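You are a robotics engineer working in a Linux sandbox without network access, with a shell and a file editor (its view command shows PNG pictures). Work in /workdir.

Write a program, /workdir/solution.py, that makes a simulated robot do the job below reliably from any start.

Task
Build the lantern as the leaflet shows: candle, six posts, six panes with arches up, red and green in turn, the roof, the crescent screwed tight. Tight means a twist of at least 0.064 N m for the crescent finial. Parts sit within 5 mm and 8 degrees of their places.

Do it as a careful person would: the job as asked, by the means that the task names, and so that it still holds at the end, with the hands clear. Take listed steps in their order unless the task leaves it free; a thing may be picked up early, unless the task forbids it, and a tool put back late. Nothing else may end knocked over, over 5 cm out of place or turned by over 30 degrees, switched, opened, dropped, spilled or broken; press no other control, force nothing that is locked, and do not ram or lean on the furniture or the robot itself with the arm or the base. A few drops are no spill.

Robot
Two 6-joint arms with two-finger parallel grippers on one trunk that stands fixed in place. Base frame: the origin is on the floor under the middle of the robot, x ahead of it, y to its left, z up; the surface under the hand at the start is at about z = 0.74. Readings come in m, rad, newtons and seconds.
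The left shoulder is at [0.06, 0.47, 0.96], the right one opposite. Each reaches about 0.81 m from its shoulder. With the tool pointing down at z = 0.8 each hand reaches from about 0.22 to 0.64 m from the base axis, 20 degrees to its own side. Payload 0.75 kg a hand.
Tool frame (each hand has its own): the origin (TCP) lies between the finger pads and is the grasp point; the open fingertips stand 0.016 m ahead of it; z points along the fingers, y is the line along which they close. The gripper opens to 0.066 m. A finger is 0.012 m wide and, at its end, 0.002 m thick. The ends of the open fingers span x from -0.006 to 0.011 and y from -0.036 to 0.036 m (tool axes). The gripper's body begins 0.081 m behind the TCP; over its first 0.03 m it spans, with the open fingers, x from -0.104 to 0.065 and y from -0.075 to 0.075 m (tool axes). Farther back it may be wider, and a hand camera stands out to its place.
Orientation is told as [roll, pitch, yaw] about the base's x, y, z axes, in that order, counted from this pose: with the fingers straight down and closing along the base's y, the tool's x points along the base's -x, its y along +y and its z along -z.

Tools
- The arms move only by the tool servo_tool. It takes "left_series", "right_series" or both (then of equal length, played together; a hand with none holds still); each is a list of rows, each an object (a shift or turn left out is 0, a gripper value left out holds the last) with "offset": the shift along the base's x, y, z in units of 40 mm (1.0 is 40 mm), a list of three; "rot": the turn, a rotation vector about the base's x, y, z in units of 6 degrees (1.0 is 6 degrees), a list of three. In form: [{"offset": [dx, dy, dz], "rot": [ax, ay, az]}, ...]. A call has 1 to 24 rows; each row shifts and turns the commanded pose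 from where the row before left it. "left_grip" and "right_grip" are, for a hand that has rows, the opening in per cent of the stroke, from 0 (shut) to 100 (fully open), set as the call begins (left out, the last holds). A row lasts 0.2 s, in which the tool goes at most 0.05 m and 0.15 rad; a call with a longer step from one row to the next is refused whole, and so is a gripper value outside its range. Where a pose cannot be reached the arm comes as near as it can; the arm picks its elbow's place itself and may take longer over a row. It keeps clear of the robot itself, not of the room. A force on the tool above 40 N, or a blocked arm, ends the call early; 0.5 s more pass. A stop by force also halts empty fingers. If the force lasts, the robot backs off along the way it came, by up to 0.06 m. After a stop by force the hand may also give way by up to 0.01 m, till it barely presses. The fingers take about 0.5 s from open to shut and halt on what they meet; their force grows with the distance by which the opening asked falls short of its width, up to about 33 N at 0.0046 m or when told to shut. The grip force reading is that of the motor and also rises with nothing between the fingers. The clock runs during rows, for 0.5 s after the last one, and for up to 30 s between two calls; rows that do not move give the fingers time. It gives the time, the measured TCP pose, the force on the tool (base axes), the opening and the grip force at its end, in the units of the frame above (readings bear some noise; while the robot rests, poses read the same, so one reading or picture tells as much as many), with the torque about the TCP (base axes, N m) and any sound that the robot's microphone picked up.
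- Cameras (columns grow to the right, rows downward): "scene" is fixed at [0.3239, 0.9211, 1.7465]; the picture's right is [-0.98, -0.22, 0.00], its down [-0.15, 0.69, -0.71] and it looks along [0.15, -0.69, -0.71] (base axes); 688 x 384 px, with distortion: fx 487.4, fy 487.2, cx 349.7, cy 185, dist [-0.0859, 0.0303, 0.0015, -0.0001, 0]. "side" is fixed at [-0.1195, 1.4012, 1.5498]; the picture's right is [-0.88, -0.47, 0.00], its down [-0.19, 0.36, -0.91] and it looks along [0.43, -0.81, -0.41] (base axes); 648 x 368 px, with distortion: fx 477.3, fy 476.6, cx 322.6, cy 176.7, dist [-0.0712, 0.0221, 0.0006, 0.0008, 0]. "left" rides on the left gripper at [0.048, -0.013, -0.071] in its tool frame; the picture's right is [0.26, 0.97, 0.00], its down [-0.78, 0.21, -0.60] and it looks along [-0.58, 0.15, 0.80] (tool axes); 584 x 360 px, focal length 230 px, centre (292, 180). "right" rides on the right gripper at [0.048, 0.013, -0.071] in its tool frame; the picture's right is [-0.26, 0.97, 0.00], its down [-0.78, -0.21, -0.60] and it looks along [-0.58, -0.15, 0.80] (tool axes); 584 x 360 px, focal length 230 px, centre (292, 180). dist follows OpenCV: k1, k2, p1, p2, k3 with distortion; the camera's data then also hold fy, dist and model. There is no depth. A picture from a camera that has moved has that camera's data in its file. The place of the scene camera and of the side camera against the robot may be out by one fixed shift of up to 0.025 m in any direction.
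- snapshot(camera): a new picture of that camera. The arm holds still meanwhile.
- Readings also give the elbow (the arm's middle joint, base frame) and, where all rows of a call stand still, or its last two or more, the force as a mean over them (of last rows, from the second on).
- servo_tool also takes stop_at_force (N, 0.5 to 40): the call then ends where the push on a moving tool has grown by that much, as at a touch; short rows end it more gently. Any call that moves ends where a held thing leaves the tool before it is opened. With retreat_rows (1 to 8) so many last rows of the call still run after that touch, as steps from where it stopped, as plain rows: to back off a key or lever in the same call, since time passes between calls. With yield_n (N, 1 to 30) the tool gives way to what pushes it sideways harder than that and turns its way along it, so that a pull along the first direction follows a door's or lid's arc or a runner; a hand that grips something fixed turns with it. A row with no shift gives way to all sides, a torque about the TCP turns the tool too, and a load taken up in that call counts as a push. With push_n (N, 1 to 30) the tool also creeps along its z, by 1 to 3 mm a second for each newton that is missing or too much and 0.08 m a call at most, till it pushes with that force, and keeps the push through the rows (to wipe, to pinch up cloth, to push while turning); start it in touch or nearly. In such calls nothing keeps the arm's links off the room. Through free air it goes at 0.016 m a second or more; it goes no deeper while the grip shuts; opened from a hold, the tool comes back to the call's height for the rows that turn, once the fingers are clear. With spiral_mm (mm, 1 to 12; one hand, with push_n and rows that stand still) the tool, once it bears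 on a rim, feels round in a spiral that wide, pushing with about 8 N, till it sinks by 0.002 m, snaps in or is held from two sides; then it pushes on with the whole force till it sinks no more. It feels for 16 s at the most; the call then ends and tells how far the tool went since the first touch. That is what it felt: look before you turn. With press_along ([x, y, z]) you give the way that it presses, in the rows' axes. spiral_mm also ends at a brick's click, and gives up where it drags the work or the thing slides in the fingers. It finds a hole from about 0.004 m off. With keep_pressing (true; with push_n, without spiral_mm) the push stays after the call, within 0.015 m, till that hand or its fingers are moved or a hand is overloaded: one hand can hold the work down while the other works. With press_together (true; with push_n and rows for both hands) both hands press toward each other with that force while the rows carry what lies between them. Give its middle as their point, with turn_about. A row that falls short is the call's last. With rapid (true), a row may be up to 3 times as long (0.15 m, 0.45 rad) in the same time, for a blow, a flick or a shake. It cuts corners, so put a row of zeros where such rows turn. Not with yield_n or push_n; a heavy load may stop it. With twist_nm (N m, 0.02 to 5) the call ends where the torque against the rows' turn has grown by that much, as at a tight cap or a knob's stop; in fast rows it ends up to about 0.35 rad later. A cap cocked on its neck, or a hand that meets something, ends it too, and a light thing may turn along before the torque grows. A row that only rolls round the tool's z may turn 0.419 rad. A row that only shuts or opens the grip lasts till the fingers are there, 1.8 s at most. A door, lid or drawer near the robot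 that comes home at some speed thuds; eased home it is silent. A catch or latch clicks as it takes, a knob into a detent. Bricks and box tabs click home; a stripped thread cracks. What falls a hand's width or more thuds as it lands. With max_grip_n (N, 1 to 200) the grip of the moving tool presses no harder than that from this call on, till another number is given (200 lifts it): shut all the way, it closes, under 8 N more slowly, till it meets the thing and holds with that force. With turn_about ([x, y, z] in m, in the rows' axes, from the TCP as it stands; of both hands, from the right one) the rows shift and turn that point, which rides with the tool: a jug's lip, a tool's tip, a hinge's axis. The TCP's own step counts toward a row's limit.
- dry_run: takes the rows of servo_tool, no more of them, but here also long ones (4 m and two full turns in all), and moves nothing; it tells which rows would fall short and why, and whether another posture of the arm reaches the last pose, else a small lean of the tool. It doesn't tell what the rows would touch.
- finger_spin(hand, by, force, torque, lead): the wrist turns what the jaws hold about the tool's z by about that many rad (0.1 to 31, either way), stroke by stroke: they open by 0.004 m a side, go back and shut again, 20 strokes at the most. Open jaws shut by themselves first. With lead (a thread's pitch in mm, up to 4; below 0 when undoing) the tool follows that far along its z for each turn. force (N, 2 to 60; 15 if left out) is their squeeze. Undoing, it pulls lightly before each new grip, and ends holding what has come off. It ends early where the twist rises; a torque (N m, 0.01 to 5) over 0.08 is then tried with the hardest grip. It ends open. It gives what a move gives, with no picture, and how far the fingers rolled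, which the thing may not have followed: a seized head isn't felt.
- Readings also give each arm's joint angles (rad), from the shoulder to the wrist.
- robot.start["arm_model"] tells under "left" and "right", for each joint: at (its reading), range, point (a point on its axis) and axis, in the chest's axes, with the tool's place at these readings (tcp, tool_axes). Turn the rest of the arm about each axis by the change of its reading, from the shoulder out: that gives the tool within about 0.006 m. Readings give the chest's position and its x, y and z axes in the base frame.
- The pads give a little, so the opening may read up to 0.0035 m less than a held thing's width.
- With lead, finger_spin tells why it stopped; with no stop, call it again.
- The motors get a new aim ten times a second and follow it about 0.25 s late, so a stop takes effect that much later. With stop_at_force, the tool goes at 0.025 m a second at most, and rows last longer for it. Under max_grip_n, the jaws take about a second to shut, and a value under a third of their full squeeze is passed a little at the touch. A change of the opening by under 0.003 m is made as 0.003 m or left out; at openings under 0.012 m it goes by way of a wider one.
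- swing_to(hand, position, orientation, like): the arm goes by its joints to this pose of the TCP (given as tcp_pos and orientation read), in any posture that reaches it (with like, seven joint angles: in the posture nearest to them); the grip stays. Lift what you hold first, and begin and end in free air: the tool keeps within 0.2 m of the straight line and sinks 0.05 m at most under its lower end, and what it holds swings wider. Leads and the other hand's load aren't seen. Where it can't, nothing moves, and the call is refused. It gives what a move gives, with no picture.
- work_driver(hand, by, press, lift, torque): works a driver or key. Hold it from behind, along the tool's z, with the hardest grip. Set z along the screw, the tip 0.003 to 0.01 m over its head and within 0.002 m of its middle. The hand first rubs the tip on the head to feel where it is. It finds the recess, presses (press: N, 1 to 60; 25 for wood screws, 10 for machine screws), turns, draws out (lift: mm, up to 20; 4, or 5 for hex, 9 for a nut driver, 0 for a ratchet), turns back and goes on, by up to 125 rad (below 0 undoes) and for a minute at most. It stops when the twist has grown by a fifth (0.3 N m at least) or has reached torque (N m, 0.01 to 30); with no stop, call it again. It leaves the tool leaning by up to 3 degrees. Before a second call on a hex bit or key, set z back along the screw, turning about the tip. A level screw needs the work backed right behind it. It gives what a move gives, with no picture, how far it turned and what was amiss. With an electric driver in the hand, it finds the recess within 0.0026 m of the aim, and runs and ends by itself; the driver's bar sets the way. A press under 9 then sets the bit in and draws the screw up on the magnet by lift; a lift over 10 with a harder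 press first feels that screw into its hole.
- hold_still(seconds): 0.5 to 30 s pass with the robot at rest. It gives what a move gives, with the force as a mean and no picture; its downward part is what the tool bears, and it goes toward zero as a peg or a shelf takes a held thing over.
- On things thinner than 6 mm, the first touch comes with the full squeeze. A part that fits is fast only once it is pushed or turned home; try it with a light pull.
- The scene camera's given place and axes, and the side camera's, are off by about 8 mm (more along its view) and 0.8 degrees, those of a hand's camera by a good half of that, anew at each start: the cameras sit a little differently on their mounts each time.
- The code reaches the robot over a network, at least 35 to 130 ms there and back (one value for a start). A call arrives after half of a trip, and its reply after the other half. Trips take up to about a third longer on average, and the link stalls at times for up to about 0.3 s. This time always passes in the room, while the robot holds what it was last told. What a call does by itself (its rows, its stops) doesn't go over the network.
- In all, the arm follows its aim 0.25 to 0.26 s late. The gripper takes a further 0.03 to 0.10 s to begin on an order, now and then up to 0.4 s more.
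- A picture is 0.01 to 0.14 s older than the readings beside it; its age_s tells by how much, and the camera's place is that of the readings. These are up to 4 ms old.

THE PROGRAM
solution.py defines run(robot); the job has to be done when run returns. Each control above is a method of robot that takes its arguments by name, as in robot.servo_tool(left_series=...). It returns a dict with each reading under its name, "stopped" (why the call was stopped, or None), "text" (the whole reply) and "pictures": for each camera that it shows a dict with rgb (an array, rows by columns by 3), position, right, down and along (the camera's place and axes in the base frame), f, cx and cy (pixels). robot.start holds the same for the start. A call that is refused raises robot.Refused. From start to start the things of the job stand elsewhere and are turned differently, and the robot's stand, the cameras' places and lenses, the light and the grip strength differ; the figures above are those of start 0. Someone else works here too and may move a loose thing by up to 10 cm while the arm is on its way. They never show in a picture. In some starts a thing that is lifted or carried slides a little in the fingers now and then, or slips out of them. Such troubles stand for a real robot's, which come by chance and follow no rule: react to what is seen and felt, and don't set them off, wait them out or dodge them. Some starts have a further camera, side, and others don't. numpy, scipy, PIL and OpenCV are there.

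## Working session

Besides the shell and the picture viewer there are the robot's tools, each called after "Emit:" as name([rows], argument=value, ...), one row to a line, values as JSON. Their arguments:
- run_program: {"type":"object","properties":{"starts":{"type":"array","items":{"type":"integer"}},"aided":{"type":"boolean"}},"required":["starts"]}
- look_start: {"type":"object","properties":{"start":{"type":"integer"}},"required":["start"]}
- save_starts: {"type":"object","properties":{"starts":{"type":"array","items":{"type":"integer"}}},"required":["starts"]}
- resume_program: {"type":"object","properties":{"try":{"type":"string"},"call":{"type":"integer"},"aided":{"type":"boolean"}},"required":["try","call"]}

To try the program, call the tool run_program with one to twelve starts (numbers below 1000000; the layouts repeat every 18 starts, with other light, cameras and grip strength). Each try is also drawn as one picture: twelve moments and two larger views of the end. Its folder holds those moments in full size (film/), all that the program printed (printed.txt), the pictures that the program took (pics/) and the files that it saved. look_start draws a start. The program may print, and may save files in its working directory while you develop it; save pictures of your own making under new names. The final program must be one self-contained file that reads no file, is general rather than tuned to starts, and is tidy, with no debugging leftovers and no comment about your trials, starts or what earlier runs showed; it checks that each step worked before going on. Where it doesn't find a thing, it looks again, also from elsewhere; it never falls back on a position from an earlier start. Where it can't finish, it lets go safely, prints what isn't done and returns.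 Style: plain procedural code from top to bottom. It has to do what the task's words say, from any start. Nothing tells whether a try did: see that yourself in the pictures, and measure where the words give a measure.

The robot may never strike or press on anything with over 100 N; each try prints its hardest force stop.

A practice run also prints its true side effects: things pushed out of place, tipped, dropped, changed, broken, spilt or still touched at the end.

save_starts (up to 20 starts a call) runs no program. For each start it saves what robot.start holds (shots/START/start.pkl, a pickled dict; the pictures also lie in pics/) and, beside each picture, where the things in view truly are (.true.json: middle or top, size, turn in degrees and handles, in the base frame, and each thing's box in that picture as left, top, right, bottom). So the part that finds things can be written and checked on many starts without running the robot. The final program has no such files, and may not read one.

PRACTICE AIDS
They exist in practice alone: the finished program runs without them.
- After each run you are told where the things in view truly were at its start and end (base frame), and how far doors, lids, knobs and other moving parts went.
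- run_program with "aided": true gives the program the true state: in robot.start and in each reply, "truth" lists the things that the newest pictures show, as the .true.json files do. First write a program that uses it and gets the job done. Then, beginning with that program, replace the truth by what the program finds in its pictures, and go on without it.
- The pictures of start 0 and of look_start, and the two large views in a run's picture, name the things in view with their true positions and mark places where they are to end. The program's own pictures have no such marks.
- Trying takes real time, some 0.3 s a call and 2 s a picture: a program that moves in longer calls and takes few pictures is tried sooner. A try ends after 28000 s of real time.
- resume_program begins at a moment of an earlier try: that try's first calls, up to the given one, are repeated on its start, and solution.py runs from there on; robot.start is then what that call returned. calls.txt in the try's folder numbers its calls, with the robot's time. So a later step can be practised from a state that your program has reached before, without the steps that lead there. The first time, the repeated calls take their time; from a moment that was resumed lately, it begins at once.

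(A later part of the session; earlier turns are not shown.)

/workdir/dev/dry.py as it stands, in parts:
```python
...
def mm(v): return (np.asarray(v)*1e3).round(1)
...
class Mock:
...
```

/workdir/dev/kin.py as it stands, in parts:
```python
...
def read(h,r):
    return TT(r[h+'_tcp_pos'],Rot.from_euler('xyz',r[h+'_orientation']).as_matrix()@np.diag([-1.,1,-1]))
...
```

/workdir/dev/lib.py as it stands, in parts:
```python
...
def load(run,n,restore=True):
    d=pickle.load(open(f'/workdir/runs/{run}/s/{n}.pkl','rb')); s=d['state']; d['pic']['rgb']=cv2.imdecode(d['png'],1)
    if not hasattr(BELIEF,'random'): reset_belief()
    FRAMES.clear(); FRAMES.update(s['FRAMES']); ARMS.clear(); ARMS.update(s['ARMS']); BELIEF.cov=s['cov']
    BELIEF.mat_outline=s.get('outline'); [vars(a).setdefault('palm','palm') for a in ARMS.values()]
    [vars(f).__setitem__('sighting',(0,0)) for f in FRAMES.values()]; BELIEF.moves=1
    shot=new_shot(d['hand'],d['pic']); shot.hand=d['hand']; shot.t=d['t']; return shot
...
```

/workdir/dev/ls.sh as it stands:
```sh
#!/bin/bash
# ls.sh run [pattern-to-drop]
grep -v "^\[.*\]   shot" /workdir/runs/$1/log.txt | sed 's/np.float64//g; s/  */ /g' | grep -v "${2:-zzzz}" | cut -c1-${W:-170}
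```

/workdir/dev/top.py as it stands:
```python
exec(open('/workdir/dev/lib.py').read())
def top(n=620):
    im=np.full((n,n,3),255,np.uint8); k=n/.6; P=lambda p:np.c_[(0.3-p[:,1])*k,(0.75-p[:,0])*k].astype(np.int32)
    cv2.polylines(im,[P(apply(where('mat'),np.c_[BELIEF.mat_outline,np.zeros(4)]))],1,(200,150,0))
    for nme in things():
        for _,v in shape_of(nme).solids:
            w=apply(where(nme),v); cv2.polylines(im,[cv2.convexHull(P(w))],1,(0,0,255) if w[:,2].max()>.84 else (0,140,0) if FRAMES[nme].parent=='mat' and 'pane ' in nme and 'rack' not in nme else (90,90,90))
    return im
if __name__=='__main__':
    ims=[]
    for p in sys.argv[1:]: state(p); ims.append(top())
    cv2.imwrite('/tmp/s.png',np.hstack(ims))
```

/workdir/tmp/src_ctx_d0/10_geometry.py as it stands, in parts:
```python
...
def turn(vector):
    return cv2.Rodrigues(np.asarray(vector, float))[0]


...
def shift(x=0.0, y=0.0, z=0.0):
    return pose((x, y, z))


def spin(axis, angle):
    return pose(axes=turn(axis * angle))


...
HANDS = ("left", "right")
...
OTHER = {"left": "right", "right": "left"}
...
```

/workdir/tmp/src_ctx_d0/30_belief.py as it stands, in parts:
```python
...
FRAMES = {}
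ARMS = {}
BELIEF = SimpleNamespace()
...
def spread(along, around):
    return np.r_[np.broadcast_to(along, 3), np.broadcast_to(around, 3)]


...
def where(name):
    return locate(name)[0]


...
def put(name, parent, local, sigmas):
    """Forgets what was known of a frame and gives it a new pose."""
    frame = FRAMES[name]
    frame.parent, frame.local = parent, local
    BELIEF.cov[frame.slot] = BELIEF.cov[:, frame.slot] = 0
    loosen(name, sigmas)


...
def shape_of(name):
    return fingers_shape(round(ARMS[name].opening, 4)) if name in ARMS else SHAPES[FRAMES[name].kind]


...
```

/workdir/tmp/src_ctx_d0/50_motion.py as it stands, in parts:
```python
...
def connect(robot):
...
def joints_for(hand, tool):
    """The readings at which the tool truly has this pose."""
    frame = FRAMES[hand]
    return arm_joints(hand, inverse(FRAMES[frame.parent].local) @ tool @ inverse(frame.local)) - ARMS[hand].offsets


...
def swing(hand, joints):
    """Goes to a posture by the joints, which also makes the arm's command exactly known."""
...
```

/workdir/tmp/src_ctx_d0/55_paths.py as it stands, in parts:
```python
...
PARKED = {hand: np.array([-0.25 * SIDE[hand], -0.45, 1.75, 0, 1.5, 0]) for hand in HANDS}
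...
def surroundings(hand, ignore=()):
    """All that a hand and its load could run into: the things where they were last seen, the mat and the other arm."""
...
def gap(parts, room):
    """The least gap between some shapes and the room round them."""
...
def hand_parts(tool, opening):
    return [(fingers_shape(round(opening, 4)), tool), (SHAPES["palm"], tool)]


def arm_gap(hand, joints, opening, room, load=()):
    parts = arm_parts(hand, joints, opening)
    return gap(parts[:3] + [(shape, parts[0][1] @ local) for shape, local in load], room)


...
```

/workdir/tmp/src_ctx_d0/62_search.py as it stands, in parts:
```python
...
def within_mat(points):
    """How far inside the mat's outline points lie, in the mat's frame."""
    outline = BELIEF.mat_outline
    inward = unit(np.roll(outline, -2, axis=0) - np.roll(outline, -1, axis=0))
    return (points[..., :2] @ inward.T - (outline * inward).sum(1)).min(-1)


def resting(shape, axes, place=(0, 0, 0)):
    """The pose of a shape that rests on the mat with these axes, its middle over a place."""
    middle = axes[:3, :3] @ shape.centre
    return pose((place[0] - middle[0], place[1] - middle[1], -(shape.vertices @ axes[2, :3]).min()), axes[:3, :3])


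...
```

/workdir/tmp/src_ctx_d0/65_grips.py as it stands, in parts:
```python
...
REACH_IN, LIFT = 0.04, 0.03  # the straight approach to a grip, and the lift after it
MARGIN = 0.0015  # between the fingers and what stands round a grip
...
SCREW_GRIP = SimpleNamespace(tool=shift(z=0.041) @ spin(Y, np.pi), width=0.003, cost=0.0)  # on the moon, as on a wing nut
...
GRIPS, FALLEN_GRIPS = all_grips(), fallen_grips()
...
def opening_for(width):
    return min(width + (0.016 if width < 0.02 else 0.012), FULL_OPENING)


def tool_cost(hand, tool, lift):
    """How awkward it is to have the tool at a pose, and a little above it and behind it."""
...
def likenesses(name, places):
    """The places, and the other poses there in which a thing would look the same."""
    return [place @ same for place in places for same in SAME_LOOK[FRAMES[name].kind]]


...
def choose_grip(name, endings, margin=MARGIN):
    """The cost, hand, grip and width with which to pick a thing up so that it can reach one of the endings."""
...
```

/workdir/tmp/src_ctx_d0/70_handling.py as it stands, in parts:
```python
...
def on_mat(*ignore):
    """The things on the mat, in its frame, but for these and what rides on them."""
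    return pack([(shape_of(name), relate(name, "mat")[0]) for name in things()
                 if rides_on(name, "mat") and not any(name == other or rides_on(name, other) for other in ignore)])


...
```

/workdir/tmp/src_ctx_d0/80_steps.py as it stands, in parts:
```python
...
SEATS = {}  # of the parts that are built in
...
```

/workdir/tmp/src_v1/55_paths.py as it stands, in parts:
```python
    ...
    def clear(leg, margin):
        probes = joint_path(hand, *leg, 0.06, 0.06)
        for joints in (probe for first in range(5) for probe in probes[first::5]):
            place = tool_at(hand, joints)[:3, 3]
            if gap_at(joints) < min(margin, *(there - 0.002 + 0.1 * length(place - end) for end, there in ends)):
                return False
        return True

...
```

```bash
cd /workdir; for s in 237 238 239 240 241 242 243 244; do echo == $s; grep -h "DROP\|TROUBLE\|found\|TRUE\|LOST\|push out\|  pushed\|STOPPED" runs/046_start$s/log.txt | sed 's/np.float64//g; s/  */ /g' | cut -c1-150 | head -24; done
```

```text
== 237
[ 278.3 c185] DROP post 4 left [-179.79 28.29 59.46] [-0.01 0.01 1. ]
[ 281.1 c187] TROUBLE install let go for practice
[ 283.1 c189] LOST post 4
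[ 379.7 c220] found post 4 [696.82 -77.15 774.63] [ 0.86 -0.24 -0.45]
[ 379.7 c220] TRUE post 4 [404. 9. 821.] 0
[ 554.9 c330] TROUBLE install no grip on the post is within reach
[ 568.5 c337] TROUBLE install no grip on the post is within reach
[ 813.3 c406] TRUE post 4 [404. 9. 821.] 0
[ 813.3 c406] TROUBLE install the post is nowhere to be seen
[1048.4 c461] TRUE post 4 [404. 9. 821.] 0
[1301.4 c521] TRUE post 4 [404. 9. 821.] 0
[1301.4 c521] TROUBLE install the post is nowhere to be seen
[1519.3 c576] TRUE post 4 [404. 9. 821.] 0
[1738.7 c632] TRUE post 4 [404. 9. 821.] 0
[1738.7 c632] TROUBLE install the post is nowhere to be seen
[1964.6 c690] TRUE post 4 [404. 9. 821.] 0
[2218.1 c752] TRUE post 4 [404. 9. 821.] 0
[2218.1 c752] TROUBLE install the post is nowhere to be seen
[2457.9 c810] TRUE post 4 [404. 9. 821.] 0
[2705.8 c869] TRUE post 4 [404. 9. 821.] 0
[2705.8 c869] TROUBLE install the post is nowhere to be seen
[2918.5 c924] TRUE post 4 [404. 9. 821.] 0
== 238
[ 144.7 c87] STOPPED servo_tool stopped in row 3 (left hand): the held thing left the tool; the commanded pose is now the measured one
[ 147.2 c88] TROUBLE move_base stopped in row 3 (left hand): the held thing left the tool; the commanded pose is now the measured one
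[ 337.8 c219] DROP post 4 left [-142.87 81.69 66.41] [ 0.01 -0.01 1. ]
[ 340.0 c221] TROUBLE install let go for practice
[ 342.1 c223] LOST post 4
[ 546.7 c281] TRUE post 4 [398. 3. 821.] 0
[ 989.4 c468] TRUE post 4 [309. 80. 821.] 0
[ 989.4 c468] TROUBLE install the post is nowhere to be seen
[1245.0 c530] TRUE post 4 [309. 80. 821.] 0
[1505.9 c594] TRUE post 4 [309. 80. 821.] 0
[1505.9 c594] TROUBLE install the post is nowhere to be seen
[1749.4 c653] TRUE post 4 [309. 80. 821.] 0
[2025.0 c721] TRUE post 4 [309. 80. 821.] 0
[2025.0 c721] TROUBLE install the post is nowhere to be seen
[2281.7 c787] TRUE post 4 [309. 80. 821.] 0
[2513.9 c844] TRUE post 4 [309. 80. 821.] 0
[2513.9 c844] TROUBLE install the post is nowhere to be seen
[2757.4 c905] TRUE post 4 [309. 80. 821.] 0
[2961.2 c955] TRUE post 4 [309. 80. 821.] 0
[2961.2 c955] TROUBLE install the post is nowhere to be seen
[3201.7 c1015] TRUE post 4 [309. 80. 821.] 0
[3446.4 c1072] TRUE post 4 [309. 80. 821.] 0
[3446.4 c1072] TROUBLE install the post is nowhere to be seen
[3692.0 c1136] TRUE post 4 [309. 80. 821.] 0
== 239
[ 296.2 c183] DROP post 3 left [-25.37 34.1 53.39] [-0.01 0. 1. ]
[ 298.9 c185] TROUBLE install let go for practice
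[ 300.9 c187] LOST post 3
[ 342.9 c203] found post 3 [422.45 32.58 821.37] [ 0. -0. 1.]
[ 342.9 c203] TRUE post 3 [417. 33. 821.] 0
[ 788.7 c552] DROP pane 2 right [ 85.35 -233.77 138.98] [0.01 0. 1. ]
[ 791.1 c554] TROUBLE install let go for practice
[ 797.4 c559] LOST pane 2
[ 833.0 c574] found pane 2 [ 504.42 -322.88 752.84] [-0.06 -1. -0. ]
[ 833.0 c574] TRUE pane 2 [ 499. -322. 753.] 90
[1287.7 c878] found roof [577.87 332.4 797.23] [-0. -0.01 1. ]
[1287.7 c878] TRUE roof [571. 333. 796.] 0
[1386.8 c945] DROP crescent right [ -35.43 -302.59 85.45] [ 0.79 0.58 -0.22]
[1389.2 c947] TROUBLE start_thread let go for practice
[1395.2 c952] LOST crescent
[1432.0 c968] found crescent [ 432.49 -287.55 760.36] [ 0.9 0.36 -0.22]
[1432.0 c968] TRUE crescent [ 427. -286. 762.] 103
[1472.6 c983] STOPPED servo_tool stopped in row 5 (right hand): the held thing left the tool; the commanded pose is now the measured one
[1475.4 c984] TROUBLE start_thread stopped in row 5 (right hand): the held thing left the tool; the commanded pose is now the measured one
[1478.2 c987] LOST crescent
[1513.5 c1002] found crescent [ 428.84 -286.83 759.07] [ 0.92 0.3 -0.27]
[1513.5 c1002] TRUE crescent [ 423. -286. 761.] 107
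== 240
[ 92.3 c42] DROP candle right [91.25 29.97 95.48] [0.01 0. 1. ]
[ 94.4 c44] TROUBLE install let go for practice
[ 98.5 c47] LOST candle
[ 141.6 c63] found candle [510.99 1.75 788. ] [-0.68 -0.73 -0.04]
[ 141.6 c63] TRUE candle [517. 4. 789.] 93
[ 434.9 c278] DROP post 1 left [-34.09 119.56 50.93] [-0. 0. 1.]
[ 438.5 c280] TROUBLE install let go for practice
[ 440.4 c282] LOST post 1
[ 484.2 c300] found post 1 [416.34 118.36 818.43] [ 0. -0. -1.]
[ 484.2 c300] TRUE post 1 [422. 119. 821.] 0
[ 604.3 c380] DROP pane 1 right [ -0.74 -222.77 176.61] [-0.06 0.08 0.99]
[ 606.6 c382] TROUBLE install let go for practice
[ 612.1 c387] LOST pane 1
[ 640.1 c401] found pane 1 [ 450.64 -223.29 814.11] [0. 0. 1.]
[ 640.1 c401] TRUE pane 1 [ 456. -222. 816.] 0
== 241
[ 264.2 c165] DROP post 0 left [-190.62 29.36 59.65] [-0. -0. 1.]
[ 266.5 c167] TROUBLE install let go for practice
[ 268.5 c169] LOST post 0
[ 365.7 c201] found post 0 [286.45 -7.48 782.87] [-0.92 -0.3 0.24]
[ 365.7 c201] TRUE post 0 [290. -8. 783.] 104
[ 816.7 c516] DROP pane 3 right [-123.25 -208.78 113.38] [-0. 0.03 1. ]
[ 819.0 c518] TROUBLE install let go for practice
[ 824.6 c523] LOST pane 3
[ 870.4 c542] found pane 3 [ 327.21 -205.88 815.45] [0. 0. 1.]
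[ 870.4 c542] TRUE pane 3 [ 331. -206. 816.] 0
[1209.0 c801] DROP crescent right [ -96.71 -117.05 121.52] [-0.7 -0.66 -0.29]
[1211.3 c803] TROUBLE start_thread let go for practice
[1217.0 c808] LOST crescent
[1247.0 c822] found crescent [ 335.15 -135. 760.84] [-0.7 -0.66 -0.28]
[1247.0 c822] TRUE crescent [ 339. -135. 761.] 107
== 242
[ 206.7 c117] DROP post 3 left [-59.75 -21.58 52.08] [-0. 0. 1.]
[ 209.2 c119] TROUBLE install let go for practice
[ 211.3 c121] LOST post 3
[ 259.9 c141] found post 3 [392.12 -22.58 820.59] [ 0.01 -0. 1. ]
[ 259.9 c141] TRUE post 3 [392. -23. 821.] 0
[ 602.7 c429] STOPPED servo_tool stopped in row 5 (left hand): the held thing left the tool; the commanded pose is now the measured one
[ 606.2 c430] TROUBLE install stopped in row 5 (left hand): the held thing left the tool; the commanded pose is now the measured one
[ 608.1 c432] LOST post 5
[ 651.1 c448] found post 5 [393.79 234.41 815.43] [-0.1 -0.06 0.99]
[ 651.1 c448] TRUE post 5 [391. 235. 818.] 6
[1088.6 c755] DROP pane 2 right [ -73.51 -153.85 162.86] [-0. 0.02 1. ]
[1091.1 c757] TROUBLE install let go for practice
[1094.0 c760] LOST pane 2
[1130.9 c775] found pane 2 [324.36 -78.09 767.47] [-0.19 0.93 0.32]
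[1130.9 c775] TRUE pane 2 [326. -78. 770.] 73
[1191.3 c794] found pane 2 [326.35 -79.06 769.82] [-0.19 0.93 0.31]
[1191.3 c794] TRUE pane 2 [326. -78. 770.] 73
[1329.8 c878] DROP roof left [ 56.79 152.27 155.5 ] [ 0. -0. 1.]
[1332.1 c880] TROUBLE install let go for practice
[1334.2 c882] LOST roof
[1365.3 c897] found roof [507.77 151.3 795.31] [-0. 0. 1.]
[1365.3 c897] TRUE roof [506. 153. 796.] 0
== 243
[ 264.7 c179] DROP post 4 left [-49.09 85.82 36.75] [ 0. -0.01 1. ]
[ 267.6 c181] TROUBLE install let go for practice
[ 269.6 c183] LOST post 4
[ 310.5 c200] found post 4 [401.71 84.77 819.84] [-0. 0. -1.]
[ 310.5 c200] TRUE post 4 [406. 89. 821.] 0
[ 795.7 c560] DROP pane 2 right [ -82.75 -117.76 71.16] [0.01 0. 1. ]
[ 797.9 c562] TROUBLE install let go for practice
[ 800.9 c565] LOST pane 2
[ 836.1 c579] found pane 2 [ 367.26 -116.69 804.83] [0. 0. 1.]
[ 836.1 c579] TRUE pane 2 [ 373. -113. 808.] 0
[1000.7 c681] DROP crescent right [-94.39 -79.15 193.55] [-0.46 0.88 0.14]
[1003.1 c683] TROUBLE start_thread let go for practice
[1008.8 c688] LOST crescent
[1054.2 c704] found crescent [355.65 -55.49 776.83] [-0. 0.01 1. ]
[1054.2 c704] TRUE crescent [362. -52. 779.] 0
[1077.3 c709] push out crescent right [-79.08 -44.53 0. ] lean 0.61
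[1101.0 c714] pushed [-80.99 -48.07 -0.19] [9.8, 6.0, -1.8]
[1104.6 c717] TROUBLE start_thread no grip on the crescent is within reach
[1144.7 c735] found crescent [323.61 -56.5 776.96] [0. 0. 1.]
[1144.7 c735] TRUE crescent [329. -53. 779.] 0
[1175.9 c742] TROUBLE start_thread no grip on the crescent is within reach
[1200.1 c746] push out crescent right [-35.46 -26.35 0. ] lean 0.62
[1229.3 c751] pushed [-39.5 -32.19 -0.07] [9.3, 6.7, -2.9]
[1233.1 c754] TROUBLE start_thread no grip on the crescent is within reach
== 244
[ 90.0 c39] DROP candle left [-117.78 145.44 54.68] [0.29 0.1 0.95]
[ 92.8 c41] TROUBLE install let go for practice
[ 95.7 c43] LOST candle
[ 127.3 c57] found candle [281.62 130.9 770.99] [-0.96 -0.29 -0.03]
[ 127.3 c57] TRUE candle [278. 130. 771.] 90
[ 355.4 c212] DROP post 3 left [-71.77 1.31 51.78] [-0. 0.01 1. ]
[ 357.7 c214] TROUBLE install let go for practice
[ 359.6 c216] LOST post 3
[ 400.0 c233] found post 3 [376.94 1.11 822.5 ] [ 0.01 -0.01 -1. ]
[ 400.0 c233] TRUE post 3 [373. 1. 821.] 0
[ 815.2 c543] DROP pane 5 right [-61.01 6.28 240.73] [-0.01 0. 1. ]
[ 817.5 c545] TROUBLE install let go for practice
[ 823.2 c550] LOST pane 5
[ 868.9 c567] found pane 5 [405.5 -78.92 783.57] [-0.48 -0.88 -0. ]
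[ 868.9 c567] TRUE pane 5 [402. -79. 783.] 90
```

```bash
cd /workdir; cat src/65_grips.py; W=200 dev/ls.sh 046_start243 | tail -32
```

```text
# ---------------------------------------------------------------- choosing grips
# A grip is the tool's pose in the thing's frame, with the width between the fingers.

PAD = shift(-0.003, 0, -0.008)  # from the middle of the finger pads to the TCP
TIP = shift(-0.0036, 0, -0.016)  # from the middle of the fingertips to the TCP
REACH_IN, LIFT = 0.04, 0.03  # the straight approach to a grip, and the lift after it
MARGIN = 0.0015  # between the fingers and what stands round a grip
HANDOVER_COST, RELAY_COST = 1.0, 3.5
YAWS = [spin(Z, angle) for angle in np.arange(12) * np.pi / 6]
END_OVER_END = shift(z=POST_LENGTH) @ spin(X, np.pi)
SAME_LOOK = {"candle": YAWS, "post": YAWS + [END_OVER_END @ yaw for yaw in YAWS], "roof": YAWS[::2], "base": YAWS[::2],
             "red pane": YAWS[::6], "green pane": YAWS[::6], "crescent": YAWS[::6]}
SCREW_GRIP = SimpleNamespace(tool=shift(z=0.041) @ spin(Y, np.pi), width=0.003, cost=0.0)  # on the moon, as on a wing nut


def fan(frame, width, cost=0.0, leans=np.arange(-15, 16) * np.pi / 16):
    """The grips that close along a frame's y, coming down its z or leaning from that."""
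    return [SimpleNamespace(tool=frame @ spin(Y, np.pi + lean) @ PAD, width=width, cost=cost) for lean in leans]


def skim(frame, width, depth, cost):
    """Such grips with the fingertips alone, whose lowest corner gets so far below the frame."""
    return [SimpleNamespace(tool=frame @ shift(z=0.005 * abs(np.sin(lean)) - depth) @ spin(Y, np.pi + lean) @ TIP,
                            width=width, cost=cost + lean ** 2) for lean in np.arange(-4, 5) * 0.22]


def all_grips():
    pane = [grip for x, z, cost in ((0, 0.018, 0), (0.012, 0.016, 0.1), (-0.012, 0.016, 0.1), (0.012, 0.045, 0.2), (-0.012, 0.045, 0.2))
            for grip in fan(shift(x, 0, PANE_HEIGHT - z), PANE_THICKNESS, cost)]
    some = np.arange(-4, 5) * 0.2
    moon = [SCREW_GRIP] + fan(shift(z=0.033), SCREW_GRIP.width, 2 * HANDOVER_COST, leans=(0.5, -0.5, 0.8, -0.8, 1.2, -1.2))
    nut = [SimpleNamespace(tool=grip.tool @ shift(z=-back), width=grip.width, cost=80 * back) for back in (0, 0.004)
           for yaw in np.arange(12) * np.pi / 12 for grip in fan(spin(Z, yaw) @ shift(z=0.007), 2 * NUT_RADIUS)]
    return {"candle": fan(shift(z=0.032), 2 * CANDLE_RADIUS) + fan(shift(z=0.02), 2 * CANDLE_RADIUS, 0.2),
            "post": (fan(shift(z=POST_LENGTH - 0.016), 2 * POST_RADIUS) + fan(shift(z=POST_LENGTH - 0.045), 2 * POST_RADIUS, 0.3)),
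            "red pane": pane, "green pane": pane,
            "roof": [grip for yaw in YAWS[:2] for grip in fan(yaw @ shift(z=0.0715), 0.0252, leans=some)],
            "crescent": moon + nut,
            "base": fan(slot_pose(0) @ shift(z=0.011), 0.0093, leans=some) + fan(slot_pose(0) @ shift(z=0.011) @ YAWS[6], 0.0093, leans=some)}


def fallen_grips():
    """More grips, for parts that lie or lean: a post by its side, a pane by its edges or its foot."""
    post = [grip for z, cost in ((0.5, 0), (0.25, 0.5), (0.75, 0.5)) for depth in (0.004, 0.008)
            for grip in skim(shift(z=z * POST_LENGTH) @ spin(Y, np.pi / 2), 2 * POST_RADIUS, depth, cost + 1 - 60 * depth)]
    pane = [grip for z, cost in ((0.5, 0), (0.3, 0.7), (0.7, 0.7), (0.12, 1.5), (0.88, 1.5)) for depth in (0.0012, 0.006) for yaw in YAWS[3::6]
            for grip in skim(shift(z=z * PANE_HEIGHT) @ FLAT @ yaw, PANE_WIDTH, depth, cost + 1.5 - 100 * depth)]
    pane += [grip for x, z in ((0, 0.018), (0.012, 0.04), (-0.012, 0.04)) for grip in fan(shift(x, 0, z), PANE_THICKNESS, 0.5)]
    return {"post": post, "red pane": pane, "green pane": pane}


GRIPS, FALLEN_GRIPS = all_grips(), fallen_grips()
# Grips low down on a long part, by which it can be passed on when no single hand-over will do.
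RELAYS = {kind: [(0.0, grip) for height in (0.02, 0.055) for grip in fan(shift(z=height), GRIPS[kind][0].width, leans=(1.2, -1.2, 1.9, -1.9))]
          for kind in ("post", "red pane", "green pane")}


def opening_for(width):
    return min(width + (0.016 if width < 0.02 else 0.012), FULL_OPENING)


def tool_cost(hand, tool, lift):
    """How awkward it is to have the tool at a pose, and a little above it and behind it."""
    if tool[2, 2] > -0.25:
        return np.inf
    cost = strain(joints_for(hand, tool)) + 0.5 * np.arccos(min(1, -tool[2, 2])) ** 2
    if cost < np.inf:
        cost += 0.3 * max(strain(joints_for(hand, near)) for near in (shift(z=lift) @ tool, tool @ shift(z=-REACH_IN)))
    return cost


def has_room(hand, tool, width, room, margin=MARGIN):
    """Whether a hand can come straight to a pose and close there to a width; for none, it comes shut."""
    opening = width and opening_for(width)
    fingers, palm = hand_parts(tool, opening)
    return (gap([fingers, hand_parts(tool, width)[0]], room) > margin and gap([palm], room) > margin + 0.006
            and arm_gap(hand, joints_for(hand, tool @ shift(z=-REACH_IN / 2)), opening, room) > margin + 0.002
            and arm_gap(hand, joints_for(hand, tool @ shift(z=-REACH_IN)), opening, room) > margin + 0.004)


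def likenesses(name, places):
    """The places, and the other poses there in which a thing would look the same."""
    return [place @ same for place in places for same in SAME_LOOK[FRAMES[name].kind]]


def usable_grips(hand, name, places, grips, room, margin=MARGIN):
    """Of some grips, those that a hand can have on a thing at one of some places: cost, grip and the tool's pose."""
    kind, found = FRAMES[name].kind, []
    itself = pack([(shape_of(name), np.eye(4))])
    for grip in grips:
        tools = [place @ grip.tool for place in likenesses(name, places)]
        costs = [tool_cost(hand, tool, LIFT) for tool in tools]
        if min(costs) < 4 and (kind == "base" or gap(hand_parts(grip.tool, grip.width + 0.003), itself) > 0.0005):
            best = next((k for k in np.argsort(costs)[:6] if costs[k] < 4 and has_room(hand, tools[k], grip.width, room, margin)), None)
            if best is not None:
                found.append((costs[best] + grip.cost, grip, tools[best]))
    return sorted(found, key=lambda option: option[0])


def second_grips(name, first, width, options):
    """The grips among the options, in all their likenesses, that a second hand can take beside a first one."""
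    kind = FRAMES[name].kind
    giver = pack(hand_parts(first, opening_for(width)))
    for cost, grip, *_ in options:
        for second in (same @ grip.tool for same in SAME_LOOK[kind]):
            if -0.8 < first[:3, 2] @ second[:3, 2] < 0.25:
                fingers, palm = hand_parts(second, opening_for(grip.width))
                if gap([fingers], giver) > 0.005 and gap([palm], giver) > 0.02:
                    yield cost, second, grip.width


def choose_grip(name, endings, margin=MARGIN):
    """The cost, hand, grip and width with which to pick a thing up so that it can reach one of the endings."""
    kind, here, best = FRAMES[name].kind, where(name), (np.inf,)
    grips = GRIPS[kind] + FALLEN_GRIPS.get(kind, []) * (FRAMES[name].parent == "mat")
    for hand in HANDS:
        for cost, grip, tool in usable_grips(hand, name, [here], grips, surroundings(hand, [name, OTHER[hand]]), margin):
            first, relayed = inverse(here) @ tool, RELAY_COST if kind in RELAYS else np.inf
            rest = min(relayed, next((more for more, other, _ in endings[hand] if other is grip), np.inf))
            if cost / 2 + HANDOVER_COST < min(best[0], cost / 2 + rest):
                onward = next(second_grips(name, first, grip.width, endings[OTHER[hand]][:25]), (np.inf,))
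                rest = min(rest, HANDOVER_COST + onward[0])
            if cost / 2 + rest < best[0]:
                best = (cost / 2 + rest, hand, first, grip.width)
    return best


def meeting_place(giver, name, second, width):
    """A pose of the held thing in which the other hand can take its grip; None if there is none."""
    taker, first = OTHER[giver], inverse(FRAMES[name].local)
    random, options = BELIEF.random, []
    for _ in range(2500):
        tool = pose(random.uniform((0.3, -0.08, 0.94), (0.45, 0.08, 1.06)),
                    tool_axes(-SIDE[giver] * random.normal(1.2, 0.5), random.uniform(0, 1.7), random.uniform(-np.pi, np.pi)))
        place = tool @ inverse(first)
        cost = strain(joints_for(giver, tool))
        if cost < 1.5:
            cost += strain(joints_for(taker, place @ second)) + strain(joints_for(taker, place @ second @ shift(z=-0.07))) / 2
            options.append((cost + 0.3 * (1 + place[:3, 2] @ -Z), place))
    rooms = {hand: surroundings(hand, [name, OTHER[hand]]) for hand in HANDS}
    for cost, place in sorted(options, key=lambda option: option[0])[:20]:
        if (cost < 3 and arm_gap(giver, joints_for(giver, place @ first), FULL_OPENING, rooms[giver], load_of(giver)) > 0.025
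                and arm_gap(taker, joints_for(taker, place @ second), opening_for(width), rooms[taker]) > 0.025):
            return place
    return None


[1008.8 c688] LOST crescent
[1010.6 c689] CHECKPOINT search214 call 689
[1054.2 c704] fallen crescent [0.72 0.72 0.63 0.55] [0.56 0.56 0.51 0.58]
[1054.2 c704] fallen crescent [0.72 0.72 0.72 0.51] [0.57 0.56 0.56 0.03]
[1054.2 c704] fallen crescent [0.72 0.72 0.72 0.45] [0.57 0.56 0.56 0.11]
[1054.2 c704] found crescent [355.65 -55.49 776.83] [-0. 0.01 1. ]
[1054.2 c704] TRUE crescent [362. -52. 779.] 0
[1077.3 c709] push out crescent right [-79.08 -44.53 0. ] lean 0.61
[1096.8 c713] down [ 0.45 1.22 -0.34] [-9.3, -8.8, 8.6]
[1101.0 c714] pushed [-80.99 -48.07 -0.19] [9.8, 6.0, -1.8]
[1104.6 c717] TROUBLE start_thread no grip on the crescent is within reach
[1109.1 c721] CHECKPOINT search222 call 721
[1144.7 c735] fallen crescent [0.72 0.72 0.53 0.54] [0.59 0.59 0.43 0.38]
[1144.7 c735] fallen crescent [0.72 0.72 0.53 0.44] [0.59 0.59 0.42 0.01]
[1144.7 c735] fallen crescent [0.72 0.72 0.53 0.44] [0.59 0.59 0.42 0.03]
[1144.7 c735] found crescent [323.61 -56.5 776.96] [0. 0. 1.]
[1144.7 c735] TRUE crescent [329. -53. 779.] 0
[1175.9 c742] TROUBLE start_thread no grip on the crescent is within reach
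[1200.1 c746] push out crescent right [-35.46 -26.35 0. ] lean 0.62
[1226.5 c750] down [3.8 0.6 0.69] [-5.5, -10.0, 9.1]
[1229.3 c751] pushed [-39.5 -32.19 -0.07] [9.3, 6.7, -2.9]
[1233.1 c754] TROUBLE start_thread no grip on the crescent is within reach
[1237.9 c758] CHECKPOINT search232 call 758
[1281.3 c774] fallen crescent [0.71 0.71 0.71 0.52] [0.78 0.78 0.78 0.69]
[1281.3 c774] fallen crescent [0.71 0.71 0.71 0.53] [ 0.78 0.78 0.78 -0.03]
[1281.3 c774] fallen crescent [0.71 0.71 0.71 0.53] [ 0.78 0.78 0.78 -0.02]
[1281.3 c774] found crescent [302.72 -52.41 777.06] [ 0. -0. 1.]
[1281.3 c774] TRUE crescent [308. -49. 779.] 0
[1306.5 c780] TROUBLE start_thread no grip on the crescent is within reach
[1335.2 c785] TROUBLE start_thread no grip on the crescent is within reach
[1364.2 c790] TROUBLE start_thread no grip on the crescent is within reach
[1390.5 c793] CHECKPOINT failed call 793
```

```bash
cd /workdir; grep -n "c8[5-8][0-9]\]" runs/046_start239/log.txt | sed 's/np.float64//g; s/  */ /g' | cut -c1-170 | head -50; ls runs/046_start243/*.pkl; python3 dev/top.py runs/046_start243/cp_failed.pkl
```

```text
759:[1232.9 c853] shot 232 right pane 2 none
760:[1232.9 c853] shot 232 right pane 5 0.88/125/s2.0
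761:[1232.9 c853] shot 232 right pane 4 0.88/141/s3.9
762:[1232.9 c853] shot 232 right base 0.78/184/s1.6
763:[1232.9 c854] shot 233 right candle none
764:[1232.9 c854] shot 233 right post 3 0.86/53/s1.2
765:[1232.9 c854] shot 233 right post 0 0.90/29/s1.1
766:[1232.9 c854] shot 233 right post 4 0.79/28/s0.2
767:[1232.9 c854] shot 233 right post 1 none
768:[1232.9 c854] shot 233 right post 5 none
769:[1232.9 c854] shot 233 right post 2 none
770:[1232.9 c854] shot 233 right pane 1 none
771:[1232.9 c854] shot 233 right pane 0 none
772:[1232.9 c854] shot 233 right pane 3 none
773:[1232.9 c854] shot 233 right pane 4 0.87/143/s1.5
774:[1232.9 c854] shot 233 right pane 5 0.87/125/s0.6
775:[1232.9 c854] shot 233 right pane 2 none
776:[1232.9 c854] TRUTH candle [0.385, 0.093] can r0 z797 t1
777:[1232.9 c854] seat candle [-0.34 0.37 1.31 -1.37 7.52 0.32]
778:[1232.9 c854] TRUTH candle [0.385, 0.093] can r0 z797 t1
779:[1232.9 c854] seat candle [-0.34 0.37 1.31 -1.37 7.52 0.32]
780:[1232.9 c854] TRUTH post 3 [0.385, 0.093] pos r68 z821 t0; pos r68 z821 t0; pos r68 z821 t0; pos r67 z821 t0; pos r67 z821 t0; pos r68 z821 t0
781:[1232.9 c854] seat post 3 [ 0.66 -0.05 -0.09 0.84 -4.1 0. ]
782:[1232.9 c854] TRUTH post 3 [0.385, 0.093] pos r68 z821 t0; pos r68 z821 t0; pos r68 z821 t0; pos r67 z821 t0; pos r67 z821 t0; pos r68 z821 t0
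783:[1232.9 c854] seat post 3 [ 0.66 -0.05 -0.09 0.84 -4.1 0. ]
784:[1232.9 c854] TRUTH post 0 [0.385, 0.093] pos r68 z821 t0; pos r68 z821 t0; pos r68 z821 t0; pos r67 z821 t0; pos r67 z821 t0; pos r68 z821 t0
785:[1232.9 c854] seat post 0 [-0.21 -0.25 -0.39 -1.52 -1.48 0. ]
786:[1232.9 c854] TRUTH post 0 [0.385, 0.093] pos r68 z821 t0; pos r68 z821 t0; pos r68 z821 t0; pos r67 z821 t0; pos r67 z821 t0; pos r68 z821 t0
787:[1232.9 c854] seat post 0 [-0.21 -0.25 -0.39 -1.52 -1.48 0. ]
788:[1232.9 c854] TRUTH post 4 [0.385, 0.093] pos r68 z821 t0; pos r68 z821 t0; pos r68 z821 t0; pos r67 z821 t0; pos r67 z821 t0; pos r68 z821 t0
789:[1232.9 c854] seat post 4 [ 0.41 1.1 0.25 11.15 -6.28 0.01]
790:[1232.9 c854] TRUTH post 4 [0.385, 0.093] pos r68 z821 t0; pos r68 z821 t0; pos r68 z821 t0; pos r67 z821 t0; pos r67 z821 t0; pos r68 z821 t0
791:[1232.9 c854] seat post 4 [ 0.41 1.1 0.25 11.15 -6.28 0.01]
792:[1232.9 c854] TRUTH post 1 [0.385, 0.093] pos r68 z821 t0; pos r68 z821 t0; pos r68 z821 t0; pos r67 z821 t0; pos r67 z821 t0; pos r68 z821 t0
793:[1232.9 c854] seat post 1 [ 0.23 -0.1 0.23 2.46 0.02 0.01]
794:[1232.9 c854] TRUTH post 1 [0.385, 0.093] pos r68 z821 t0; pos r68 z821 t0; pos r68 z821 t0; pos r67 z821 t0; pos r67 z821 t0; pos r68 z821 t0
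795:[1232.9 c854] seat post 1 [ 0.23 -0.1 0.23 2.46 0.02 0.01]
796:[1232.9 c854] TRUTH post 5 [0.385, 0.093] pos r68 z821 t0; pos r68 z821 t0; pos r68 z821 t0; pos r67 z821 t0; pos r67 z821 t0; pos r68 z821 t0
797:[1232.9 c854] seat post 5 [ 0.02 -0.55 0.31 -11.11 -4.97 -0.03]
798:[1232.9 c854] TRUTH post 5 [0.385, 0.093] pos r68 z821 t0; pos r68 z821 t0; pos r68 z821 t0; pos r67 z821 t0; pos r67 z821 t0; pos r68 z821 t0
799:[1232.9 c854] seat post 5 [ 0.02 -0.55 0.31 -11.11 -4.97 -0.03]
800:[1232.9 c854] TRUTH post 2 [0.385, 0.093] pos r68 z821 t0; pos r68 z821 t0; pos r68 z821 t0; pos r67 z821 t0; pos r67 z821 t0; pos r68 z821 t0
801:[1232.9 c854] seat post 2 [-0.24 0.26 -0.3 -1.27 -5.07 0. ]
802:[1232.9 c854] TRUTH post 2 [0.385, 0.093] pos r68 z821 t0; pos r68 z821 t0; pos r68 z821 t0; pos r67 z821 t0; pos r67 z821 t0; pos r68 z821 t0
803:[1232.9 c854] seat post 2 [-0.24 0.26 -0.3 -1.27 -5.07 0. ]
804:[1232.9 c854] TRUTH pane 1 [0.385, 0.093] red r59 z820 t0; red r59 z820 t0; red r57 z820 t2
805:[1232.9 c854] seat pane 1 [ 0.24 0.29 -0.29 -39.03 -2.72 -2.83]
806:[1232.9 c854] TRUTH pane 1 [0.385, 0.093] red r59 z820 t0; red r59 z820 t0; red r57 z820 t2
807:[1232.9 c854] seat pane 1 [ 0.24 0.29 -0.29 -39.03 -2.72 -2.83]
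808:[1232.9 c854] TRUTH pane 0 [0.385, 0.093] gre r59 z820 t0; gre r59 z820 t0; gre r57 z820 t1
runs/046_start243/cp_base.pkl
runs/046_start243/cp_candle.pkl
runs/046_start243/cp_failed.pkl
runs/046_start243/cp_panes.pkl
runs/046_start243/cp_posts.pkl
runs/046_start243/cp_roof.pkl
runs/046_start243/cp_search175.pkl
runs/046_start243/cp_search214.pkl
runs/046_start243/cp_search222.pkl
runs/046_start243/cp_search232.pkl
runs/046_start243/cp_search58.pkl
runs/046_start243/cp_survey.pkl
```

View /tmp/s.png

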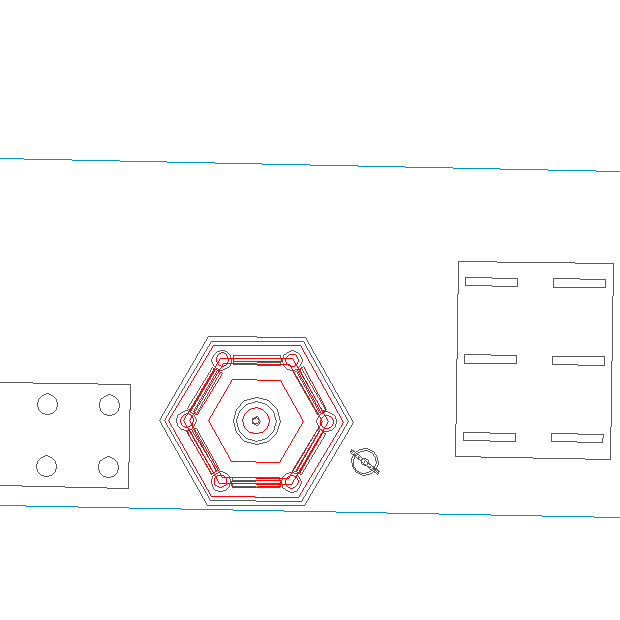

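```bash
cd /workdir; grep -n "c8[5-8][0-9]\]" runs/046_start239/log.txt | grep -v "TRUTH\|seat " | sed 's/np.float64//g; s/  */ /g' | cut -c1-170 | tail -n +17 | head -30; grep "roof" runs/046_start239/log.txt | head -8; cat dev/dry2.py
```

```text
775:[1232.9 c854] shot 233 right pane 2 none
830:[1232.9 c854] endings roof {'left': [0.02, 0.03, 0.08], 'right': [0.51, 0.54, 0.57]}
831:[1240.1 c856] shot 234 left roof X0.07/316/s0.8
832:[1243.6 c858] shot 235 left roof X0.08/294/s1.9
833:[1243.6 c859] shot 236 left roof X0.09/293/s1.4
834:[1248.0 c861] shot 237 left roof X0.07/367/s1.7
835:[1248.0 c861] CHECKPOINT search237 call 861
836:[1260.4 c865] shot 238 left base 0.75/129/s1.1
837:[1260.4 c865] shot 238 left post rack none
838:[1260.4 c865] shot 238 left pane rack none
839:[1268.3 c869] shot 239 left base 0.71/260/s1.6
840:[1268.3 c869] shot 239 left post rack 0.66/144/s1.1
841:[1268.3 c869] shot 239 left pane rack none
842:[1277.7 c873] shot 240 left base 0.76/97/s1.0
843:[1277.7 c873] shot 240 left post rack 0.67/124/s1.4
844:[1277.7 c873] shot 240 left pane rack 0.74/184/s0.7
845:[1284.4 c876] shot 241 left base 0.72/82/s0.7
846:[1284.4 c876] shot 241 left post rack 0.76/166/s1.4
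847:[1284.4 c876] shot 241 left pane rack none
848:[1287.7 c878] shot 242 left base 0.72/223/s1.4
849:[1287.7 c878] shot 242 left post rack 0.70/148/s0.7
850:[1287.7 c878] shot 242 left pane rack X0.47/49/s0.8
851:[1287.7 c878] fallen roof [0.74 0.74 0.74 0.74] [0.46 0.46 0.44 0.44]
852:[1287.7 c878] fallen roof [0.74 0.74 0.74 0.82] [ 0.46 0.46 0.44 -0.51]
853:[1287.7 c878] fallen roof [0.74 0.74 0.74 0.82] [ 0.46 0.46 0.44 -0.51]
854:[1287.7 c878] found roof [577.87 332.4 797.23] [-0. -0.01 1. ]
855:[1287.7 c878] TRUE roof [571. 333. 796.] 0
856:[1312.0 c880] shot 243 left roof 0.70/353/s0.7
857:[1312.0 c880] pick roof left lean 0.2 [ 0.68 -1.17 79.94] [-0.26 0.65 1.38 0.01 0.94 0.1 ]
858:[1315.5 c882] shot 244 left roof 0.71/329/s1.2
[  53.2 c28] detect roof 0.73
[ 310.7 c192]   shot 45 right roof 0.82/129/s1.2
[ 314.9 c194]   shot 46 right roof none
[ 324.4 c197]   shot 47 left roof none
[ 333.0 c200]   shot 48 right roof 0.84/287/s1.0
[ 342.9 c203]   shot 49 left roof 0.78/122/s0.7
[ 803.9 c563]   shot 147 right roof none
[ 810.9 c566]   shot 148 right roof none
"""dry2.py kind seeds... : a part that lies somewhere on the mat is built in, with the mock"""
src=open('/workdir/dev/dry.py').read(); exec(src[:src.index("if __name__")])
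kind=sys.argv[1]
_sp=spare_parts
def search_part(name): attach(name,'mat'); slacken(name,.001); OUT.append('S')
_n=note
def note(*a):
    if a[0]=='push out': OUT.append(f'draw{a[2][0]}{length(a[3]):.0f}')
    if a[0]=='TROUBLE': OUT.append('T:'+str(a[2])[:12])
    else: _n(*a)
_sg=set_grip
def set_grip(hand,o,**k):
    if held_by(hand) and not o: R.next=ARMS[hand].opening+.0013
    _sg(hand,o,**k)
_do=push_out
def push_out(*a):
    global push_to
    R.next=.0013; p=push_to
    def push_to(hand,goal,*a):
        if (goal-tool_at(hand,ARMS[hand].sent))[2,3]>-.001: p(hand,goal,*a)
    try: _do(*a)
    finally: push_to=p
for seed in map(int,sys.argv[2:]):
    rng=np.random.default_rng(seed); S=198+seed%9; R=Mock(S%18); OUT.clear(); t=time.time(); SEATS.clear(); connect(R)
    s=pickle.load(open(f"/workdir/runs/039_start{S}/cp_{dict(post='base',pane='posts',candle='survey',crescent='roof')[kind]}.pkl",'rb'))
    FRAMES.clear(); FRAMES.update(s['FRAMES']); BELIEF.cov=s['cov']; BELIEF.mat_outline=s['outline']; SEATS.update(s['SEATS'])
    for h in HANDS: ARMS[h].offsets=s['ARMS'][h].offsets; swing(h,PARKED[h])
    BELIEF.tints={1:1}; name=dict(post='post 0',pane='pane 0').get(kind,kind); shape=shape_of(name); room=on_mat(name)
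    a,b=FRAMES['base'].local[:3,3],relate(name,'mat')[0][:3,3]
    while 1:
        spot=a+(b-a)*rng.uniform(0,1.1 if kind!='crescent' else 1.4)+rng.normal(0,.06,3)
        att=spin(X,1.868*(seed%2)) if kind=='crescent' else FLAT@spin(Z,np.pi*rng.integers(2))
        T=resting(shape,spin(Z,rng.uniform(0,7))@att,spot)
        if within_mat(spot)>0 and gap([(shape,T)],room)>0: break
    put(name,'mat',T,spread(.001,.01)); g=gap([(shape,T)],room)
    if seed>200:
        s=pickle.load(open(f"/workdir/runs/042_start{seed}/cp_failed.pkl",'rb')); FRAMES.clear(); FRAMES.update(s['FRAMES']); BELIEF.cov=s['cov']; BELIEF.mat_outline=s['outline']; SEATS.clear(); SEATS.update(s['SEATS'])
        for h in HANDS: ARMS[h].offsets=s['ARMS'][h].offsets
        name=[n for n in FRAMES if n.startswith(kind) and FRAMES[n].parent=='mat' and 'rack' not in n][0]; T=FRAMES[name].local; seed=max(range(6),key=lambda i:min(length((slot_pose(i)-x)[:3,3]) for x in SEATS.values()))
    try:
        if kind=='crescent': attempt(start_thread)
        elif kind=='pane':
            first=farthest_first(socket_pose,'right')[0]
            for step,k in zip((-1,0,1,-2,-3,2),3*('red pane','green pane')):
                if name not in SEATS and all(length((slot_pose(first+step)-x)[:3,3])>.005 for x in SEATS.values()): attempt(install,k,slot_pose(first+step)); OUT[:]=[o for o in OUT if o[:2] in('dr','T:','S')]+['.']
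        else: attempt(install,FRAMES[name].kind,dict(post=socket_pose(seed%6),pane=slot_pose(seed%6),candle=shift(z=BASE_FLOOR))[kind])
    except Trouble as e: OUT.append('FAILED '+str(e))
    print(seed,f'cpu {time.time()-t:.0f} at',mm((where('mat')@T@pose(shape.centre))[:2,3]),'yaw %.0f'%np.degrees(heading(T[:3,2])),'gap',mm(g),' '.join(OUT),flush=True)
```

```bash
cd /workdir; cat > /tmp/g.py <<'E'
src=open('/workdir/dev/dry.py').read(); exec(src[:src.index("if __name__")])
R=Mock(243%18); connect(R)
s=pickle.load(open("/workdir/runs/046_start243/cp_failed.pkl",'rb')); FRAMES.clear(); FRAMES.update(s['FRAMES']); BELIEF.cov=s['cov']; BELIEF.mat_outline=s['outline']; SEATS.update(s['SEATS'])
for h in HANDS: ARMS[h].offsets=s['ARMS'][h].offsets; swing(h,PARKED[h])
name='crescent'; here=where(name); print(here[:3,3], where('base')[:3,3], shape_of(name).radius)
for hand in HANDS:
  room=surroundings(hand,[name,OTHER[hand]]); rows=[]
  for gi,grip in enumerate(GRIPS[name]):
    for pl in likenesses(name,[here]):
        tool=pl@grip.tool; c=tool_cost(hand,tool,LIFT)
        op=opening_for(grip.width); f,p=hand_parts(tool,op)
        g=(gap([f],room),gap([p],room)-.006,arm_gap(hand,joints_for(hand,tool@shift(z=-REACH_IN)),op,room)-.004)
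        rows.append((min(g),gi,c,g,tool[:3,2],joints_for(hand,tool)))
  for r in sorted(rows,key=lambda r:-min(r[0],.002)+.001*min(r[2],20))[:8]: print(hand,r[1],np.round(r[2],1),mm(r[3]),r[4].round(2),r[5].round(2))
E
python3 /tmp/g.py; sed -n '/def strain/,/^def [a-z_]*(/p' src/55_paths.py; grep -n "LOWEST_JOINTS\|HIGHEST" src/55_paths.py | head
```

```text
[ 0.3  -0.05  0.75] [0.34 0.05 0.75] 0.029381811388645745
left 84 1.7 [  0.6 -12.8 -12.6] [ 0. -0. -1.] [-1.14  1.06  0.8   0.02  1.28  0.52]
left 456 1.7 [  1.5 -12.8 -12.7] [ 0. -0. -1.] [-1.14  1.06  0.8   0.02  1.28  0.52]
left 702 1.7 [  2.7 -13.3   2.7] [ 0.36  0.14 -0.92] [-1.27  1.07  0.82  0.43  1.3  -1.83]
left 330 1.7 [ -1.  -15.9  -1.3] [ 0.36  0.14 -0.92] [-1.27  1.08  0.82  0.43  1.29 -1.83]
left 736 2.7 [  3.8 -15.8  -0.2] [ 0.16  0.11 -0.98] [-1.21  1.11  0.71  0.22  1.38  1.19]
left 705 1.5 [  2.7 -17.6  -4.2] [ 0.18  0.07 -0.98] [-1.21  1.04  0.84  0.23  1.26  1.43]
left 671 0.6 [  2.7 -18.6   0.1] [ 0.38  0.04 -0.92] [-1.27  0.98  1.01  0.46  1.11 -1.63]
left 299 0.6 [ -1.  -18.9  -0.9] [ 0.38  0.04 -0.92] [-1.27  0.98  1.01  0.46  1.1  -1.63]
right 576 0.6 [ 1.7  1.6 14.3] [-0.55  0.44 -0.71] [ 0.75  0.84  1.47  0.86  1.12 -2.21]
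right 545 0.6 [ 1.7  1.2 15.8] [-0.42  0.57 -0.71] [ 0.75  0.75  1.67  1.04  0.91 -2.2 ]
right 204 0.6 [-1.1  1.3 13.9] [-0.55  0.44 -0.71] [ 0.76  0.85  1.47  0.87  1.12 -2.22]
right 173 0.6 [-1.1 -0.2 15.8] [-0.42  0.57 -0.71] [ 0.75  0.76  1.67  1.05  0.91 -2.2 ]
right 546 0.4 [ 2.1 -1.6 18.8] [-0.33  0.45 -0.83] [ 0.82  0.7   1.66  0.81  0.81 -1.96]
right 515 0.5 [ 2.1 -2.1 24.7] [-0.2   0.52 -0.83] [ 0.84  0.64  1.79  0.95  0.62 -1.86]
right 484 0.9 [ 2.1 -2.3 17.9] [-0.06  0.55 -0.83] [ 0.88  0.59  1.9   1.12  0.43 -1.78]
right 174 0.4 [-1.2 -3.9 16.7] [-0.33  0.45 -0.83] [ 0.83  0.71  1.66  0.82  0.81 -1.96]
def strain(joints):
    """How awkward a posture is: a stretched elbow and a straight wrist make the arm's moves scatter."""
    if (joints < LOWEST_JOINTS).any() or (joints > HIGHEST_JOINTS).any():
        return np.inf
    return (8 * max(0, 1.2 - joints[2]) ** 2 + 4 * max(0, 0.7 - joints[4]) ** 2
            + 0.15 * joints[3] ** 2 + 0.02 * joints[5] ** 2)


def depth_gap(shape, frame, points):
3:LOWEST_JOINTS = np.array([-2.9, -1.7, 0.5, -2.4, 0.3, -2.9])
4:HIGHEST_JOINTS = np.array([2.9, 1.15, 2.7, 2.4, 2.1, 2.9])
12:    if (joints < LOWEST_JOINTS).any() or (joints > HIGHEST_JOINTS).any():
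83:        yield np.clip(joints_for(hand, pose(step - unit(wrist * (1, 1, 0)) * excess) @ tool), LOWEST_JOINTS, HIGHEST_JOINTS)
```

```bash
cd /workdir; cat > /tmp/g.py <<'E'
import sys
src=open('/workdir/dev/dry.py').read(); exec(src[:src.index("if __name__")])
name='crescent'
for seed in range(int(sys.argv[1]),int(sys.argv[2])):
    rng=np.random.default_rng(seed); S=198+seed%9; R=Mock(S%18); SEATS.clear(); connect(R)
    s=pickle.load(open(f"/workdir/runs/039_start{S}/cp_roof.pkl",'rb'))
    FRAMES.clear(); FRAMES.update(s['FRAMES']); BELIEF.cov=s['cov']; BELIEF.mat_outline=s['outline']; SEATS.update(s['SEATS'])
    for h in HANDS: ARMS[h].offsets=s['ARMS'][h].offsets; swing(h,PARKED[h])
    shape=shape_of(name); room=on_mat(name)
    while 1:
        r,a=rng.uniform(.105,.24),rng.uniform(-np.pi,np.pi)
        spot=FRAMES['base'].local[:3,3]+turn(Z*a)@X*r
        T=resting(shape,spin(Z,rng.uniform(0,7))@spin(X,1.868*(seed%2)),spot)
        if within_mat(spot)>.02 and gap([(shape,T)],room)>.012: break
    put(name,'mat',T,spread(.001,.01))
    moon=[(g.cost,g,None) for g in GRIPS[name] if g.width==SCREW_GRIP.width]
    c=[choose_grip(name,{'left':moon,'right':[]},m)[0] for m in (MARGIN,)]
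    print(f"{r*1e3:.0f} a{np.degrees(a):.0f} {'lying' if seed%2 else 'up'} gap{gap([(shape,T)],room)*1e3:.0f} cost {c[0]:.1f}",flush=True)
E
(timeout 500 python3 /tmp/g.py 0 60 > /tmp/a.txt &  timeout 500 python3 /tmp/g.py 60 120 > /tmp/b.txt; wait); sort -n /tmp/a.txt /tmp/b.txt | column -c 200
```

```text
bash: column: command not found
```

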